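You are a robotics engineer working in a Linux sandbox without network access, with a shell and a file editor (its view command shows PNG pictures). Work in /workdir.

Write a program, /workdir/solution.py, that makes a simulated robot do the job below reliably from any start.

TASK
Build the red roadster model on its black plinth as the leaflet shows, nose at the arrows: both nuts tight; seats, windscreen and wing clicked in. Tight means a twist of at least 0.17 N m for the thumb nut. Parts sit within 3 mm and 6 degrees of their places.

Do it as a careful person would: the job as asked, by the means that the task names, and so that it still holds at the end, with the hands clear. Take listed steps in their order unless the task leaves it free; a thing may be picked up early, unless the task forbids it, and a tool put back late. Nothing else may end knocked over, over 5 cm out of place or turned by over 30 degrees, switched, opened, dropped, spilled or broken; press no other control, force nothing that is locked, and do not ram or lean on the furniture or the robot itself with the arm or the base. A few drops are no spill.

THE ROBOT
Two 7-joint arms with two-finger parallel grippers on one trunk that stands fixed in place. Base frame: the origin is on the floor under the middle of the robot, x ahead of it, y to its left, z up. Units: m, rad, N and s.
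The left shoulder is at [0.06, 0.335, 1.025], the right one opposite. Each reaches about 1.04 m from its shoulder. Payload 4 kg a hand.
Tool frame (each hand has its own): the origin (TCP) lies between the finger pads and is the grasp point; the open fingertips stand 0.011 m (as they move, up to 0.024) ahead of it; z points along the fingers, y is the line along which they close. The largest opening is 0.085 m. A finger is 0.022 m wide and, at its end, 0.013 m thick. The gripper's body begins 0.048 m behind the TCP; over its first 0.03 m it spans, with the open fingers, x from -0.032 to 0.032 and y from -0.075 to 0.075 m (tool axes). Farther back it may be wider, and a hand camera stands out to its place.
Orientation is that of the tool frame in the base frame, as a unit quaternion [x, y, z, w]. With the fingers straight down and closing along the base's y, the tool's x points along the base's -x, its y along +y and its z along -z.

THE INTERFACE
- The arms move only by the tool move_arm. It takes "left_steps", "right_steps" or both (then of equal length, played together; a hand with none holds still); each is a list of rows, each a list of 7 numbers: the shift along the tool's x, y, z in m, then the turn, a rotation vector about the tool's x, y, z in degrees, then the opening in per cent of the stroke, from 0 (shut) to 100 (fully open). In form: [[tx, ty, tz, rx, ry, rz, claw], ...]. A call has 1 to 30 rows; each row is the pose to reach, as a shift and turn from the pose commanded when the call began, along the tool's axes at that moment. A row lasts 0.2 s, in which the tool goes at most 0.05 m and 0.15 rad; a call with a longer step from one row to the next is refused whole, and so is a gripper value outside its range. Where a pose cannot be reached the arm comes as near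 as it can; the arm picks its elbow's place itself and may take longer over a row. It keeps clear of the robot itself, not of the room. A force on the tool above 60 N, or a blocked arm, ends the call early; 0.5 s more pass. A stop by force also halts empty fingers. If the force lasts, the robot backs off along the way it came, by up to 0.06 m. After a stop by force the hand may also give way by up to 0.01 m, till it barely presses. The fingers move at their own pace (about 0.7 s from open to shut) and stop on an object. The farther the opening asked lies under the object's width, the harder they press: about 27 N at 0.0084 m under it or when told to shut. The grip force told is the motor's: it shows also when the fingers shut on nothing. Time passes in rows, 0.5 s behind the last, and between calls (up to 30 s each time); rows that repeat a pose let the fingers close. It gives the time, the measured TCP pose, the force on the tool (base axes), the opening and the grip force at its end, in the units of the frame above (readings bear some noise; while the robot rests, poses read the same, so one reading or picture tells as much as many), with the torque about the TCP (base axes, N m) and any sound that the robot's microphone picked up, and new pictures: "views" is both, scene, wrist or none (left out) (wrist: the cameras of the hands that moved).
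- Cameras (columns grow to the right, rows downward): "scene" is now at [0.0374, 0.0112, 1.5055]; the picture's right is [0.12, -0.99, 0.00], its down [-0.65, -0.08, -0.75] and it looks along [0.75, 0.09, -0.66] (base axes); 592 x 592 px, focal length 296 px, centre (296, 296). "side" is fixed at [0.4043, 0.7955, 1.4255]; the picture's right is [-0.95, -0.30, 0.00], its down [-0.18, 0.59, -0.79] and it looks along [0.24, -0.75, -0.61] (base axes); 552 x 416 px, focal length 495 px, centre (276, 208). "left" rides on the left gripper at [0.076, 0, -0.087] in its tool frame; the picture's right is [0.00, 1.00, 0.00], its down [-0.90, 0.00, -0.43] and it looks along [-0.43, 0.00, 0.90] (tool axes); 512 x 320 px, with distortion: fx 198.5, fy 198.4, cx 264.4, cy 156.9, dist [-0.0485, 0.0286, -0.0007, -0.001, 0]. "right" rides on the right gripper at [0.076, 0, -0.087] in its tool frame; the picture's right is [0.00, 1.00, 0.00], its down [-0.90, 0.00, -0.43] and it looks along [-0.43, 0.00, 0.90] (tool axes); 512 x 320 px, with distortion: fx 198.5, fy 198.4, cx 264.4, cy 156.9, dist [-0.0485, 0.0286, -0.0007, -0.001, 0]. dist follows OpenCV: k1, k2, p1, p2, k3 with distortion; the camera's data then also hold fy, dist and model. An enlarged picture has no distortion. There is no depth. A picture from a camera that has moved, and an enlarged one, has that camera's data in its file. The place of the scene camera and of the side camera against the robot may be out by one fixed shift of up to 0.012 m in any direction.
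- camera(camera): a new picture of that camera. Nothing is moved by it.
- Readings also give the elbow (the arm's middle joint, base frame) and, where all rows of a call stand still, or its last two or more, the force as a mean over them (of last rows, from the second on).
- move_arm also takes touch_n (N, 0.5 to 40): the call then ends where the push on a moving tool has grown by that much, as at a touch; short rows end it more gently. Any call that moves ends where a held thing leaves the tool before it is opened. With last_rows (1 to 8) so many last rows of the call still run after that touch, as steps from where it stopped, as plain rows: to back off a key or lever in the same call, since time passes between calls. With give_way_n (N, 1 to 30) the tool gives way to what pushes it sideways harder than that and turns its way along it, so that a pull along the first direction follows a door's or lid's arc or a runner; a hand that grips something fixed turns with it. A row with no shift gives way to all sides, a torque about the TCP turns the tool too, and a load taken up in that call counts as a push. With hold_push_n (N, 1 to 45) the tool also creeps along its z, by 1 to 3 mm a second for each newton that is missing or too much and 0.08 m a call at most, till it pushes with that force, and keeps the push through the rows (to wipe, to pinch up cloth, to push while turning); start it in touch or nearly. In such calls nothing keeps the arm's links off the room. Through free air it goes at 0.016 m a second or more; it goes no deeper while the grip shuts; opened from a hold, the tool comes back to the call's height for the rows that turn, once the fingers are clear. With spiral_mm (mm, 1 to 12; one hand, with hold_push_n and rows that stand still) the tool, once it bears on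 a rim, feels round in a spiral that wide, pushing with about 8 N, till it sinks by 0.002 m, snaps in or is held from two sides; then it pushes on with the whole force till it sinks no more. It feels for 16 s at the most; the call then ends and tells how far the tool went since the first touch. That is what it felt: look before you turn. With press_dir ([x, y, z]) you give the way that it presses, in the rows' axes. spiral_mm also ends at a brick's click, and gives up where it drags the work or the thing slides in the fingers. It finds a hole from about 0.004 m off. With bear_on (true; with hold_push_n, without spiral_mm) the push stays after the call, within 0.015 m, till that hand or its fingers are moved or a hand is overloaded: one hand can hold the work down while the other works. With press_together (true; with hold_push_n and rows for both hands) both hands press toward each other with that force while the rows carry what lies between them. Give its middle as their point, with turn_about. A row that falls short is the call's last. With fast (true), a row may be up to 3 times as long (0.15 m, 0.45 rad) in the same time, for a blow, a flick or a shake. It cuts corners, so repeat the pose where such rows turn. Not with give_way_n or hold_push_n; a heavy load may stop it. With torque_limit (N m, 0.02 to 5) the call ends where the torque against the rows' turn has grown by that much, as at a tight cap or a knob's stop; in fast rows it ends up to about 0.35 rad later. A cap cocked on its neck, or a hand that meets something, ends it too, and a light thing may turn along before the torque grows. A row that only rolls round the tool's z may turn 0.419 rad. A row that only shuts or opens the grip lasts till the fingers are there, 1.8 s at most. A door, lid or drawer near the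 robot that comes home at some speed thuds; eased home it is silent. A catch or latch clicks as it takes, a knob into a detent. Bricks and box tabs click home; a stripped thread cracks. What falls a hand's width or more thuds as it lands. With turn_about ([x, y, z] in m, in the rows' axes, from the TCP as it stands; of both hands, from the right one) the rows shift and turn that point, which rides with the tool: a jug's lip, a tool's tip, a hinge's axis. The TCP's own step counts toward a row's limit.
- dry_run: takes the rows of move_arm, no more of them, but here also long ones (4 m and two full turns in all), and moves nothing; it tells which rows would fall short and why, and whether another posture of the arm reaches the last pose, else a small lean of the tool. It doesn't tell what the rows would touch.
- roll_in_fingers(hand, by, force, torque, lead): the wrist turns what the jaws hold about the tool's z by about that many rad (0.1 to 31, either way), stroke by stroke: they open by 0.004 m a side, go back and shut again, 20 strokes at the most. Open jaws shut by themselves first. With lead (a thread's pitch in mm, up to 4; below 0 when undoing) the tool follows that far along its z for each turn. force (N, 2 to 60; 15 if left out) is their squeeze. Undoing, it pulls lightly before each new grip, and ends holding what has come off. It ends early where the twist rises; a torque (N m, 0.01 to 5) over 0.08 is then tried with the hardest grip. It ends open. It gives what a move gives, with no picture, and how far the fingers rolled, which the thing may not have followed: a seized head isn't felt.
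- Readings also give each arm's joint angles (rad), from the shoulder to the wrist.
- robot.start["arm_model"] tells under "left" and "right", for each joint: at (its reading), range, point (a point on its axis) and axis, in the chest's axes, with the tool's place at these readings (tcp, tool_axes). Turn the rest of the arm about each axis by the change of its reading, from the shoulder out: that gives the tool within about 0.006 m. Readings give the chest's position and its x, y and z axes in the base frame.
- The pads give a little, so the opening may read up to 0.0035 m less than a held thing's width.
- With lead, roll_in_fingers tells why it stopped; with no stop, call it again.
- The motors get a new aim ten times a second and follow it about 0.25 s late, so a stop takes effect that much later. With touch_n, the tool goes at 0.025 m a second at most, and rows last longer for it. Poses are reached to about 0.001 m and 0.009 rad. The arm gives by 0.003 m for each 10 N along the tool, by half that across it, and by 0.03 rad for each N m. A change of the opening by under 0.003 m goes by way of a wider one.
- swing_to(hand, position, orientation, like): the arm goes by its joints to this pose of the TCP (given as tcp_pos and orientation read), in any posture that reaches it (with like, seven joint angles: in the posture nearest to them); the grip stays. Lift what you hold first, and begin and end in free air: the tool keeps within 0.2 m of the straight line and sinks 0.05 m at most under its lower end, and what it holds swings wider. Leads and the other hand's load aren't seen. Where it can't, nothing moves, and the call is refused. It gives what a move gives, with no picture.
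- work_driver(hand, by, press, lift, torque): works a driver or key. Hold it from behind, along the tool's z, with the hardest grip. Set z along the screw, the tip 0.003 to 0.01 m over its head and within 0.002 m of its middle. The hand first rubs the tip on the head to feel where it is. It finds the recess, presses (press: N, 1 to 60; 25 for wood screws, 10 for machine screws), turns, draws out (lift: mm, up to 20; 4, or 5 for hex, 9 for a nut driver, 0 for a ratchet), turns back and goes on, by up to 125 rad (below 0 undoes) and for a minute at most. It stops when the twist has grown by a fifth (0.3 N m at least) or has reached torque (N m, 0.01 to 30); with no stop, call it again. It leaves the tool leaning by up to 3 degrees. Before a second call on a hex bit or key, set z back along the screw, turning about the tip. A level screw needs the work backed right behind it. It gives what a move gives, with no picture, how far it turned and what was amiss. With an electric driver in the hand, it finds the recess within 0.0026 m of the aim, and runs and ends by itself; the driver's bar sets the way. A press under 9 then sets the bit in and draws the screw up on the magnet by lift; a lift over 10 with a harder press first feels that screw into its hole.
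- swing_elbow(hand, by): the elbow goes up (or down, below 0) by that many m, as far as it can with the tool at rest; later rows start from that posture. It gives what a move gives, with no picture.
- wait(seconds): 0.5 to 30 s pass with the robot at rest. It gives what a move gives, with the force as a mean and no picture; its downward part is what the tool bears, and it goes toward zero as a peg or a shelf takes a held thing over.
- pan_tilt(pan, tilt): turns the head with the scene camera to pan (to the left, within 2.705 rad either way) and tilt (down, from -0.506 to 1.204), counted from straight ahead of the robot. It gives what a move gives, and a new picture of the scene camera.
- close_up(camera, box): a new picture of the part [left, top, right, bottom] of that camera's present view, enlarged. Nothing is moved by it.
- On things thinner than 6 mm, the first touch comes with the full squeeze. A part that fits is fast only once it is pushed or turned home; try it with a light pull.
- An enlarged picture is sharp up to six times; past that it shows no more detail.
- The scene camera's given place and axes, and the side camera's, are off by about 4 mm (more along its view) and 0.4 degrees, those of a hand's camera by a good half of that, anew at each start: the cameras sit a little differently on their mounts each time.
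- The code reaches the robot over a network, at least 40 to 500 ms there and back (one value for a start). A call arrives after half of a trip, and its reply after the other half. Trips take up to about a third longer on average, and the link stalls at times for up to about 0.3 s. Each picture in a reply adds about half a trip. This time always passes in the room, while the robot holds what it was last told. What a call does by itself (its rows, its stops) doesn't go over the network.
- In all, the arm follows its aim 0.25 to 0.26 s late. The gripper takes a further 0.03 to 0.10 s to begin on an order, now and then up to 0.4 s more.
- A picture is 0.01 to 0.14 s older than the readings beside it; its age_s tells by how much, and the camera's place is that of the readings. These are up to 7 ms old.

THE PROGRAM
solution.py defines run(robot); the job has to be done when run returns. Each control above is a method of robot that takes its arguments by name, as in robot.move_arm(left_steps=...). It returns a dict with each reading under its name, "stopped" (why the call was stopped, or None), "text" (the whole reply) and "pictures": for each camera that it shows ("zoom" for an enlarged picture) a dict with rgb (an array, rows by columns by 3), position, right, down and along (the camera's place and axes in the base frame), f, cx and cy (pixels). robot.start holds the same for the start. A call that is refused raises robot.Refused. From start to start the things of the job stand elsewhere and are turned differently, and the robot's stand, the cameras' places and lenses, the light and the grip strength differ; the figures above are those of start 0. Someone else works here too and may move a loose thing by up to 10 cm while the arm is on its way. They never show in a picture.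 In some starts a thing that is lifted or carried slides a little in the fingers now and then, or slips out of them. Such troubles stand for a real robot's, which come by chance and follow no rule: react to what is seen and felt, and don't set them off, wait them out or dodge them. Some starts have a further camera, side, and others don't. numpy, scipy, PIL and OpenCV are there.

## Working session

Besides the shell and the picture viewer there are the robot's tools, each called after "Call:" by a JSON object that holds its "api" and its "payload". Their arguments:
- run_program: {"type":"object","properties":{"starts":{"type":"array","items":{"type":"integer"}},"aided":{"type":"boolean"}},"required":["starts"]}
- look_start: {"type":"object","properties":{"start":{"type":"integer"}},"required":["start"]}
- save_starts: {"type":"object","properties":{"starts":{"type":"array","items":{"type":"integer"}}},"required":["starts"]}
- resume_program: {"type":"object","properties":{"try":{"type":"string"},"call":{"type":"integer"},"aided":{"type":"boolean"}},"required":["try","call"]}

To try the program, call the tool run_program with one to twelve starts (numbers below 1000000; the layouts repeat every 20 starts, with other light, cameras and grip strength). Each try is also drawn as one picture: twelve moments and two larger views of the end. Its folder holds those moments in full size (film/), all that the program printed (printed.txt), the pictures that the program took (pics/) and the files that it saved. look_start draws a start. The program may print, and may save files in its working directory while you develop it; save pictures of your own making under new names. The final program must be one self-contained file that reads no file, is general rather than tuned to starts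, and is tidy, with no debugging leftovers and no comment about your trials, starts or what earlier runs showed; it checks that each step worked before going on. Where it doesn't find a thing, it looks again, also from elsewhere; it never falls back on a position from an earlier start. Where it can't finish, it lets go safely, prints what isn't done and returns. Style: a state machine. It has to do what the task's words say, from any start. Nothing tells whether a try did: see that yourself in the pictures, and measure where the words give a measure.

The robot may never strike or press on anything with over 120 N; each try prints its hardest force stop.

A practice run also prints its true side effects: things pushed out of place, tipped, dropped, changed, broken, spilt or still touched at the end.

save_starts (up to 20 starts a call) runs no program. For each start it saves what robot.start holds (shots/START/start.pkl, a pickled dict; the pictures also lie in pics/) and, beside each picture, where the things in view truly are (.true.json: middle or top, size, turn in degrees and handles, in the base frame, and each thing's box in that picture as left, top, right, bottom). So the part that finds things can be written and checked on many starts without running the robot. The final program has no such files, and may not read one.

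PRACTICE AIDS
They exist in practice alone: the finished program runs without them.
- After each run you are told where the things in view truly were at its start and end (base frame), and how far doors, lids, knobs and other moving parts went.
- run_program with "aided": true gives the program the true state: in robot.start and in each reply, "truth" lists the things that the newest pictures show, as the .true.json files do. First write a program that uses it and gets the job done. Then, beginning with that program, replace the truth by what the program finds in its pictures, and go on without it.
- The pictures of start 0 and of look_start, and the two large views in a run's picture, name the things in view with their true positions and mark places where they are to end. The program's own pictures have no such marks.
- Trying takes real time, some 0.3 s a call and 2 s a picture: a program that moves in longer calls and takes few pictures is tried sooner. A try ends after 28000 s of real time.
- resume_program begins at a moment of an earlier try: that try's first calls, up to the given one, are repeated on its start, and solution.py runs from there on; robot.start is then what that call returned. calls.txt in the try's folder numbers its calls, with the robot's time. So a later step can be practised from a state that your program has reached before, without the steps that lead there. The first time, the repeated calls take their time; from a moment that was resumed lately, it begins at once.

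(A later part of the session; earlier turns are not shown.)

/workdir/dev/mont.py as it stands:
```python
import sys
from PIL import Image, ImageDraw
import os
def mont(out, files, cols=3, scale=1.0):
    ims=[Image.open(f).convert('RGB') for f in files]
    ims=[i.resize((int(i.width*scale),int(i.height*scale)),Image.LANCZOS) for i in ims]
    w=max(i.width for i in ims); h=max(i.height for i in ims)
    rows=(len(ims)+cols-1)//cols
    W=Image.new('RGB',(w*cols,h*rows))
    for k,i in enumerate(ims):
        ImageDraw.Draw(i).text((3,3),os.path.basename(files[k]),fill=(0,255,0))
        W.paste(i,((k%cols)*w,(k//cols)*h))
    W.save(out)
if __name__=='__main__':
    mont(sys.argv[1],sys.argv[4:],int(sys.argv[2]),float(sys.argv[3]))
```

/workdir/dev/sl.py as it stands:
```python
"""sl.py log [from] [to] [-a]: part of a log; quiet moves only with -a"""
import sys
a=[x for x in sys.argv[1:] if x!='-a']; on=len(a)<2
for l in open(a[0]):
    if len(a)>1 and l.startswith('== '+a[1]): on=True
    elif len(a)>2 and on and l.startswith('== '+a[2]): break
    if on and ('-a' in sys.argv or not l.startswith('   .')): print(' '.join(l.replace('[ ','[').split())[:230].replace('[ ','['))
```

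Call:
{"api": "run_program", "payload": {"starts": [100,101,102,103,104,105,106,107]}}

```text
start 100: the program ran to its end; ended at 2412 s after 946 calls; force stops 0; side effects: none; picture: runs/016_start100/film.png
truly, at the start (base frame, m): model floor pan middle [0.743, 0.04, 0.764], turned -90.0 degrees; model wheel set middle [0.606, 0.394, 0.77], turned -90.0 degrees; model wheel set middle [0.766, 0.394, 0.77], turned -90.0 degrees; model centre console middle [0.629, -0.21, 0.761], turned -90.0 degrees; model dashboard middle [0.733, -0.176, 0.769], turned -90.0 degrees; model bonnet middle [0.563, 0.29, 0.763], turned -90.0 degrees; model rear deck middle [0.656, 0.29, 0.763], turned -90.0 degrees; left model flank middle [0.836, 0.208, 0.773], turned -90.0 degrees; right model flank middle [0.838, -0.128, 0.773], turned -90.0 degrees; model roll hoop middle [0.746, 0.29, 0.768], turned -90.0 degrees; model seat middle [0.559, -0.185, 0.774], turned -90.0 degrees; model seat middle [0.559, -0.253, 0.774], turned -90.0 degrees; thumb nut middle [0.556, -0.32, 0.753], turned -90.0 degrees; thumb nut middle [0.618, -0.32, 0.753], turned -90.0 degrees; model windscreen middle [0.733, -0.246, 0.766], turned -90.0 degrees; model rear wing middle [0.733, -0.315, 0.765], turned -90.0 degrees
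truly, at the end (base frame, m): model floor pan middle [0.596, 0.042, 0.782], turned -91.0 degrees; model wheel set middle [0.597, 0.134, 0.782], turned -91.0 degrees; model wheel set middle [0.596, -0.046, 0.782], turned -90.0 degrees; model centre console middle [0.597, 0.034, 0.783], turned -91.0 degrees; model dashboard middle [0.597, 0.065, 0.791], turned -91.0 degrees; model bonnet middle [0.597, 0.132, 0.806], turned -92.0 degrees; model rear deck middle [0.595, -0.051, 0.806], turned -91.0 degrees; left model flank middle [0.548, 0.042, 0.795], turned -91.0 degrees; right model flank middle [0.644, 0.042, 0.795], turned -91.0 degrees; model roll hoop middle [0.595, -0.005, 0.821], turned -91.0 degrees; model seat middle [0.62, 0.022, 0.797], turned -91.0 degrees; model seat middle [0.572, 0.023, 0.797], turned -88.0 degrees; thumb nut middle [0.596, -0.025, 0.826], turned -77.0 degrees; thumb nut middle [0.596, 0.109, 0.826], turned -76.0 degrees; model windscreen middle [0.597, 0.062, 0.822], turned -91.0 degrees; model rear wing middle [0.595, -0.085, 0.822], turned -91.0 degrees
The roadster is built.
 ["bonnet/release: it hasn't gone into its seat", "left flank/release: it hasn't gone into its seat", "left flank/release: it hasn't gone into its seat", "left flank/release: it hasn't gone into its seat", "left flank/release: it hasn't gone into its seat", "left flank/release: it hasn't gone into its seat"] 6169s real

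start 101: the program ran to its end; ended at 2237 s after 810 calls; force stops 0; side effects: none; picture: runs/016_start101/film.png
truly, at the start (base frame, m): model floor pan middle [0.743, 0.04, 0.764], turned -90.0 degrees; model wheel set middle [0.606, 0.394, 0.77], turned -90.0 degrees; model wheel set middle [0.766, 0.394, 0.77], turned -90.0 degrees; model centre console middle [0.629, -0.21, 0.761], turned -90.0 degrees; model dashboard middle [0.733, -0.176, 0.769], turned -90.0 degrees; model bonnet middle [0.563, 0.29, 0.763], turned -90.0 degrees; model rear deck middle [0.656, 0.29, 0.763], turned -90.0 degrees; left model flank middle [0.836, 0.208, 0.773], turned -90.0 degrees; right model flank middle [0.838, -0.128, 0.773], turned -90.0 degrees; model roll hoop middle [0.746, 0.29, 0.768], turned -90.0 degrees; model seat middle [0.559, -0.185, 0.774], turned -90.0 degrees; model seat middle [0.559, -0.253, 0.774], turned -90.0 degrees; thumb nut middle [0.556, -0.32, 0.753], turned -90.0 degrees; thumb nut middle [0.618, -0.32, 0.753], turned -90.0 degrees; model windscreen middle [0.733, -0.246, 0.766], turned -90.0 degrees; model rear wing middle [0.733, -0.315, 0.765], turned -90.0 degrees
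truly, at the end (base frame, m): model floor pan middle [0.597, 0.041, 0.782], turned -90.0 degrees; model wheel set middle [0.596, 0.133, 0.782], turned -89.0 degrees; model wheel set middle [0.599, -0.047, 0.782], turned -89.0 degrees; model centre console middle [0.598, 0.033, 0.783], turned -89.0 degrees; model dashboard middle [0.597, 0.064, 0.791], turned -90.0 degrees; model bonnet middle [0.597, 0.13, 0.806], turned -90.0 degrees; model rear deck middle [0.598, -0.053, 0.806], turned -90.0 degrees; left model flank middle [0.551, 0.04, 0.795], turned -90.0 degrees; right model flank middle [0.644, 0.041, 0.795], turned -90.0 degrees; model roll hoop middle [0.598, -0.007, 0.821], turned -90.0 degrees; model seat middle [0.621, 0.021, 0.797], turned -90.0 degrees; model seat middle [0.573, 0.021, 0.797], turned -90.0 degrees; thumb nut middle [0.597, -0.027, 0.826], turned -93.0 degrees; thumb nut middle [0.597, 0.107, 0.826], turned -73.0 degrees; model windscreen middle [0.597, 0.061, 0.822], turned -89.0 degrees; model rear wing middle [0.598, -0.087, 0.822], turned -89.0 degrees
The roadster is built.
 ["right seat/approach: it isn't where it was", "left flank/release: it hasn't gone into its seat", "left flank/release: it hasn't gone into its seat", "left flank/release: it hasn't gone into its seat", "right flank/release: it hasn't gone into its seat", "right flank/check: it isn't in its seat"] 5036s real

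start 102: the program ran to its end; ended at 1618 s after 680 calls; force stops 0; side effects: none; picture: runs/016_start102/film.png
truly, at the start (base frame, m): model floor pan middle [0.743, 0.04, 0.764], turned -90.0 degrees; model wheel set middle [0.606, 0.394, 0.77], turned -90.0 degrees; model wheel set middle [0.766, 0.394, 0.77], turned -90.0 degrees; model centre console middle [0.629, -0.21, 0.761], turned -90.0 degrees; model dashboard middle [0.733, -0.176, 0.769], turned -90.0 degrees; model bonnet middle [0.563, 0.29, 0.763], turned -90.0 degrees; model rear deck middle [0.656, 0.29, 0.763], turned -90.0 degrees; left model flank middle [0.836, 0.208, 0.773], turned -90.0 degrees; right model flank middle [0.838, -0.128, 0.773], turned -90.0 degrees; model roll hoop middle [0.746, 0.29, 0.768], turned -90.0 degrees; model seat middle [0.559, -0.185, 0.774], turned -90.0 degrees; model seat middle [0.559, -0.253, 0.774], turned -90.0 degrees; thumb nut middle [0.556, -0.32, 0.753], turned -90.0 degrees; thumb nut middle [0.618, -0.32, 0.753], turned -90.0 degrees; model windscreen middle [0.733, -0.246, 0.766], turned -90.0 degrees; model rear wing middle [0.733, -0.315, 0.765], turned -90.0 degrees
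truly, at the end (base frame, m): model floor pan middle [0.595, 0.041, 0.782], turned -90.0 degrees; model wheel set middle [0.594, 0.133, 0.782], turned -90.0 degrees; model wheel set middle [0.596, -0.047, 0.782], turned -90.0 degrees; model centre console middle [0.595, 0.033, 0.783], turned -90.0 degrees; model dashboard middle [0.596, 0.065, 0.791], turned -90.0 degrees; model bonnet middle [0.596, 0.131, 0.806], turned -89.0 degrees; model rear deck middle [0.596, -0.052, 0.806], turned -90.0 degrees; left model flank middle [0.549, 0.041, 0.795], turned -90.0 degrees; right model flank middle [0.643, 0.042, 0.795], turned -90.0 degrees; model roll hoop middle [0.595, -0.006, 0.821], turned -89.0 degrees; model seat middle [0.62, 0.022, 0.797], turned -90.0 degrees; model seat middle [0.572, 0.022, 0.797], turned -90.0 degrees; thumb nut middle [0.595, 0.108, 0.826], turned -76.0 degrees; thumb nut middle [0.596, -0.026, 0.826], turned -79.0 degrees; model windscreen middle [0.596, 0.062, 0.822], turned -90.0 degrees; model rear wing middle [0.596, -0.086, 0.822], turned -89.0 degrees
The roadster is built.
 ["right seat/approach: it isn't where it was", "left flank/release: it hasn't gone into its seat", "right flank/release: it hasn't gone into its seat", 'windscreen/approach: it lies otherwise than planned'] 4118s real

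start 103: the program ran to its end; ended at 1772 s after 695 calls; force stops 0; side effects: none; picture: runs/016_start103/film.png
truly, at the start (base frame, m): model floor pan middle [0.743, 0.04, 0.764], turned -90.0 degrees; model wheel set middle [0.606, 0.394, 0.77], turned -90.0 degrees; model wheel set middle [0.766, 0.394, 0.77], turned -90.0 degrees; model centre console middle [0.629, -0.21, 0.761], turned -90.0 degrees; model dashboard middle [0.733, -0.176, 0.769], turned -90.0 degrees; model bonnet middle [0.563, 0.29, 0.763], turned -90.0 degrees; model rear deck middle [0.656, 0.29, 0.763], turned -90.0 degrees; left model flank middle [0.836, 0.208, 0.773], turned -90.0 degrees; right model flank middle [0.838, -0.128, 0.773], turned -90.0 degrees; model roll hoop middle [0.746, 0.29, 0.768], turned -90.0 degrees; model seat middle [0.559, -0.185, 0.774], turned -90.0 degrees; model seat middle [0.559, -0.253, 0.774], turned -90.0 degrees; thumb nut middle [0.556, -0.32, 0.753], turned -90.0 degrees; thumb nut middle [0.618, -0.32, 0.753], turned -90.0 degrees; model windscreen middle [0.733, -0.246, 0.766], turned -90.0 degrees; model rear wing middle [0.733, -0.315, 0.765], turned -90.0 degrees
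truly, at the end (base frame, m): model floor pan middle [0.598, 0.039, 0.782], turned -90.0 degrees; model wheel set middle [0.597, 0.131, 0.782], turned -90.0 degrees; model wheel set middle [0.599, -0.049, 0.782], turned -90.0 degrees; model centre console middle [0.598, 0.032, 0.783], turned -90.0 degrees; model dashboard middle [0.598, 0.062, 0.791], turned -90.0 degrees; model bonnet middle [0.597, 0.129, 0.806], turned -90.0 degrees; model rear deck middle [0.598, -0.054, 0.806], turned -90.0 degrees; left model flank middle [0.551, 0.039, 0.795], turned -90.0 degrees; right model flank middle [0.645, 0.04, 0.795], turned -90.0 degrees; model roll hoop middle [0.746, 0.29, 0.768], turned -90.0 degrees; model seat middle [0.574, 0.02, 0.797], turned -89.0 degrees; model seat middle [0.622, 0.02, 0.797], turned -90.0 degrees; thumb nut middle [0.597, -0.027, 0.826], turned -79.0 degrees; thumb nut middle [0.598, 0.107, 0.826], turned -77.0 degrees; model windscreen middle [0.733, -0.247, 0.766], turned -90.0 degrees; model rear wing middle [0.733, -0.315, 0.765], turned -90.0 degrees
Not done: windscreen, wing, roll hoop
 ['windscreen/approach: it lies otherwise than planned', 'windscreen/choose: there is no room for the fingers', 'windscreen/choose: there is no room for the fingers', 'windscreen/choose: there is no room for the fingers', "windscreen/pick: the fingers don't hold it", 'windscreen/choose: there is no room for the fingers'] 4137s real

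start 104: the program ran to its end; ended at 1578 s after 631 calls; force stops 0; side effects: none; picture: runs/016_start104/film.png
truly, at the start (base frame, m): model floor pan middle [0.743, 0.04, 0.764], turned -90.0 degrees; model wheel set middle [0.606, 0.394, 0.77], turned -90.0 degrees; model wheel set middle [0.766, 0.394, 0.77], turned -90.0 degrees; model centre console middle [0.629, -0.21, 0.761], turned -90.0 degrees; model dashboard middle [0.733, -0.176, 0.769], turned -90.0 degrees; model bonnet middle [0.563, 0.29, 0.763], turned -90.0 degrees; model rear deck middle [0.656, 0.29, 0.763], turned -90.0 degrees; left model flank middle [0.836, 0.208, 0.773], turned -90.0 degrees; right model flank middle [0.838, -0.128, 0.773], turned -90.0 degrees; model roll hoop middle [0.746, 0.29, 0.768], turned -90.0 degrees; model seat middle [0.559, -0.185, 0.774], turned -90.0 degrees; model seat middle [0.559, -0.253, 0.774], turned -90.0 degrees; thumb nut middle [0.556, -0.32, 0.753], turned -90.0 degrees; thumb nut middle [0.618, -0.32, 0.753], turned -90.0 degrees; model windscreen middle [0.733, -0.246, 0.766], turned -90.0 degrees; model rear wing middle [0.733, -0.315, 0.765], turned -90.0 degrees
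truly, at the end (base frame, m): model floor pan middle [0.598, 0.042, 0.782], turned -91.0 degrees; model wheel set middle [0.599, 0.133, 0.782], turned -91.0 degrees; model wheel set middle [0.597, -0.047, 0.782], turned -91.0 degrees; model centre console middle [0.597, 0.034, 0.783], turned -90.0 degrees; model dashboard middle [0.598, 0.065, 0.791], turned -91.0 degrees; model bonnet middle [0.599, 0.131, 0.806], turned -91.0 degrees; model rear deck middle [0.596, -0.051, 0.806], turned -91.0 degrees; left model flank middle [0.551, 0.042, 0.795], turned -91.0 degrees; right model flank middle [0.645, 0.041, 0.795], turned -91.0 degrees; model roll hoop middle [0.597, -0.005, 0.821], turned -91.0 degrees; model seat middle [0.621, 0.022, 0.797], turned -91.0 degrees; model seat middle [0.573, 0.022, 0.797], turned -91.0 degrees; thumb nut middle [0.597, -0.026, 0.826], turned -79.0 degrees; thumb nut middle [0.598, 0.108, 0.826], turned -90.0 degrees; model windscreen middle [0.598, 0.061, 0.822], turned -91.0 degrees; model rear wing middle [0.595, -0.085, 0.822], turned -91.0 degrees
The roadster is built.
 ["right flank/check: it isn't in its seat", 'windscreen/approach: it lies otherwise than planned'] 3754s real

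start 105: the program ran to its end; ended at 1966 s after 776 calls; force stops 0; side effects: none; picture: runs/016_start105/film.png
truly, at the start (base frame, m): model floor pan middle [0.743, 0.04, 0.764], turned -90.0 degrees; model wheel set middle [0.606, 0.394, 0.77], turned -90.0 degrees; model wheel set middle [0.766, 0.394, 0.77], turned -90.0 degrees; model centre console middle [0.629, -0.21, 0.761], turned -90.0 degrees; model dashboard middle [0.733, -0.176, 0.769], turned -90.0 degrees; model bonnet middle [0.563, 0.29, 0.763], turned -90.0 degrees; model rear deck middle [0.656, 0.29, 0.763], turned -90.0 degrees; left model flank middle [0.836, 0.208, 0.773], turned -90.0 degrees; right model flank middle [0.838, -0.128, 0.773], turned -90.0 degrees; model roll hoop middle [0.746, 0.29, 0.768], turned -90.0 degrees; model seat middle [0.559, -0.185, 0.774], turned -90.0 degrees; model seat middle [0.559, -0.253, 0.774], turned -90.0 degrees; thumb nut middle [0.556, -0.32, 0.753], turned -90.0 degrees; thumb nut middle [0.618, -0.32, 0.753], turned -90.0 degrees; model windscreen middle [0.733, -0.246, 0.766], turned -90.0 degrees; model rear wing middle [0.733, -0.315, 0.765], turned -90.0 degrees
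truly, at the end (base frame, m): model floor pan middle [0.607, 0.298, 0.782], turned -94.0 degrees; model wheel set middle [0.614, 0.39, 0.782], turned -94.0 degrees; model wheel set middle [0.602, 0.21, 0.782], turned -94.0 degrees; model centre console middle [0.607, 0.29, 0.783], turned -95.0 degrees; model dashboard middle [0.695, -0.235, 0.761], turned -89.0 degrees; model bonnet middle [0.613, 0.388, 0.806], turned -94.0 degrees; model rear deck middle [0.601, 0.205, 0.806], turned -94.0 degrees; left model flank middle [0.56, 0.301, 0.795], turned -94.0 degrees; right model flank middle [0.654, 0.295, 0.795], turned -94.0 degrees; model roll hoop middle [0.773, 0.535, 0.768], turned -94.0 degrees; model seat middle [0.63, 0.277, 0.797], turned -94.0 degrees; model seat middle [0.582, 0.28, 0.797], turned -94.0 degrees; thumb nut middle [0.602, 0.232, 0.826], turned -83.0 degrees; thumb nut middle [0.612, 0.365, 0.826], turned -95.0 degrees; model windscreen middle [0.695, -0.239, 0.792], turned -89.0 degrees; model rear wing middle [0.716, -0.066, 0.765], turned -94.0 degrees
Not done: windscreen, wing, roll hoop
 ["left flank/release: it hasn't gone into its seat", "left flank/release: it hasn't gone into its seat", "left flank/release: it hasn't gone into its seat", 'windscreen/approach: it lies otherwise than planned', "windscreen/release: it hasn't gone into its seat", "windscreen/release: it hasn't gone into its seat"] 4613s real

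start 106: the program ran to its end; ended at 1753 s after 751 calls; force stops 0; side effects: none; picture: runs/016_start106/film.png
truly, at the start (base frame, m): model floor pan middle [0.743, 0.04, 0.764], turned -90.0 degrees; model wheel set middle [0.606, 0.394, 0.77], turned -90.0 degrees; model wheel set middle [0.766, 0.394, 0.77], turned -90.0 degrees; model centre console middle [0.629, -0.21, 0.761], turned -90.0 degrees; model dashboard middle [0.733, -0.176, 0.769], turned -90.0 degrees; model bonnet middle [0.563, 0.29, 0.763], turned -90.0 degrees; model rear deck middle [0.656, 0.29, 0.763], turned -90.0 degrees; left model flank middle [0.836, 0.208, 0.773], turned -90.0 degrees; right model flank middle [0.838, -0.128, 0.773], turned -90.0 degrees; model roll hoop middle [0.746, 0.29, 0.768], turned -90.0 degrees; model seat middle [0.559, -0.185, 0.774], turned -90.0 degrees; model seat middle [0.559, -0.253, 0.774], turned -90.0 degrees; thumb nut middle [0.556, -0.32, 0.753], turned -90.0 degrees; thumb nut middle [0.618, -0.32, 0.753], turned -90.0 degrees; model windscreen middle [0.733, -0.246, 0.766], turned -90.0 degrees; model rear wing middle [0.733, -0.315, 0.765], turned -90.0 degrees
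truly, at the end (base frame, m): model floor pan middle [0.596, 0.043, 0.782], turned -90.0 degrees; model wheel set middle [0.596, 0.135, 0.782], turned -89.0 degrees; model wheel set middle [0.597, -0.046, 0.782], turned -89.0 degrees; model centre console middle [0.597, 0.035, 0.783], turned -90.0 degrees; model dashboard middle [0.597, 0.066, 0.791], turned -90.0 degrees; model bonnet middle [0.596, 0.132, 0.806], turned -90.0 degrees; model rear deck middle [0.597, -0.05, 0.806], turned -89.0 degrees; left model flank middle [0.55, 0.043, 0.795], turned -90.0 degrees; right model flank middle [0.643, 0.043, 0.795], turned -90.0 degrees; model roll hoop middle [0.597, -0.004, 0.821], turned -90.0 degrees; model seat middle [0.621, 0.023, 0.797], turned -89.0 degrees; model seat middle [0.573, 0.023, 0.797], turned -90.0 degrees; thumb nut middle [0.596, -0.025, 0.826], turned -77.0 degrees; thumb nut middle [0.596, 0.109, 0.826], turned -75.0 degrees; model windscreen middle [0.597, 0.063, 0.822], turned -90.0 degrees; model rear wing middle [0.597, -0.084, 0.822], turned -90.0 degrees
The roadster is built.
 ["floor pan/pick: the fingers don't get to it", "bonnet/release: it hasn't gone into its seat", "left flank/release: it hasn't gone into its seat", "left flank/bring: it can't be made out in the fingers", "left flank/bring: it can't be made out in the fingers", 'windscreen/approach: it lies otherwise than planned'] 4241s real

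start 107: the program ran to its end; ended at 1596 s after 695 calls; force stops 0; side effects: none; picture: runs/016_start107/film.png
truly, at the start (base frame, m): model floor pan middle [0.743, 0.04, 0.764], turned -90.0 degrees; model wheel set middle [0.606, 0.394, 0.77], turned -90.0 degrees; model wheel set middle [0.766, 0.394, 0.77], turned -90.0 degrees; model centre console middle [0.629, -0.21, 0.761], turned -90.0 degrees; model dashboard middle [0.733, -0.176, 0.769], turned -90.0 degrees; model bonnet middle [0.563, 0.29, 0.763], turned -90.0 degrees; model rear deck middle [0.656, 0.29, 0.763], turned -90.0 degrees; left model flank middle [0.836, 0.208, 0.773], turned -90.0 degrees; right model flank middle [0.838, -0.128, 0.773], turned -90.0 degrees; model roll hoop middle [0.746, 0.29, 0.768], turned -90.0 degrees; model seat middle [0.559, -0.185, 0.774], turned -90.0 degrees; model seat middle [0.559, -0.253, 0.774], turned -90.0 degrees; thumb nut middle [0.556, -0.32, 0.753], turned -90.0 degrees; thumb nut middle [0.618, -0.32, 0.753], turned -90.0 degrees; model windscreen middle [0.733, -0.246, 0.766], turned -90.0 degrees; model rear wing middle [0.733, -0.315, 0.765], turned -90.0 degrees
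truly, at the end (base frame, m): model floor pan middle [0.598, 0.04, 0.782], turned -90.0 degrees; model wheel set middle [0.598, 0.132, 0.782], turned -90.0 degrees; model wheel set middle [0.598, -0.048, 0.782], turned -90.0 degrees; model centre console middle [0.598, 0.033, 0.783], turned -90.0 degrees; model dashboard middle [0.598, 0.063, 0.791], turned -89.0 degrees; model bonnet middle [0.598, 0.13, 0.806], turned -90.0 degrees; model rear deck middle [0.598, -0.052, 0.806], turned -90.0 degrees; left model flank middle [0.612, 0.336, 0.776], turned -89.0 degrees; right model flank middle [0.838, -0.128, 0.773], turned -90.0 degrees; model roll hoop middle [0.746, 0.288, 0.768], turned -90.0 degrees; model seat middle [0.622, 0.021, 0.797], turned -90.0 degrees; model seat middle [0.574, 0.021, 0.797], turned -92.0 degrees; thumb nut middle [0.598, 0.108, 0.826], turned -75.0 degrees; thumb nut middle [0.598, -0.026, 0.826], turned -75.0 degrees; model windscreen middle [0.732, -0.246, 0.766], turned -90.0 degrees; model rear wing middle [0.733, -0.315, 0.765], turned -90.0 degrees
Not done: left flank, right flank, windscreen, wing, roll hoop
 ["bonnet/release: it hasn't gone into its seat", "left flank/release: it hasn't gone into its seat", "left flank/release: it hasn't gone into its seat", "left flank/pass_on: the other hand can't take it over", "left flank/release: it hasn't gone into its seat", "left flank/release: it hasn't gone into its seat"] 4243s real
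```

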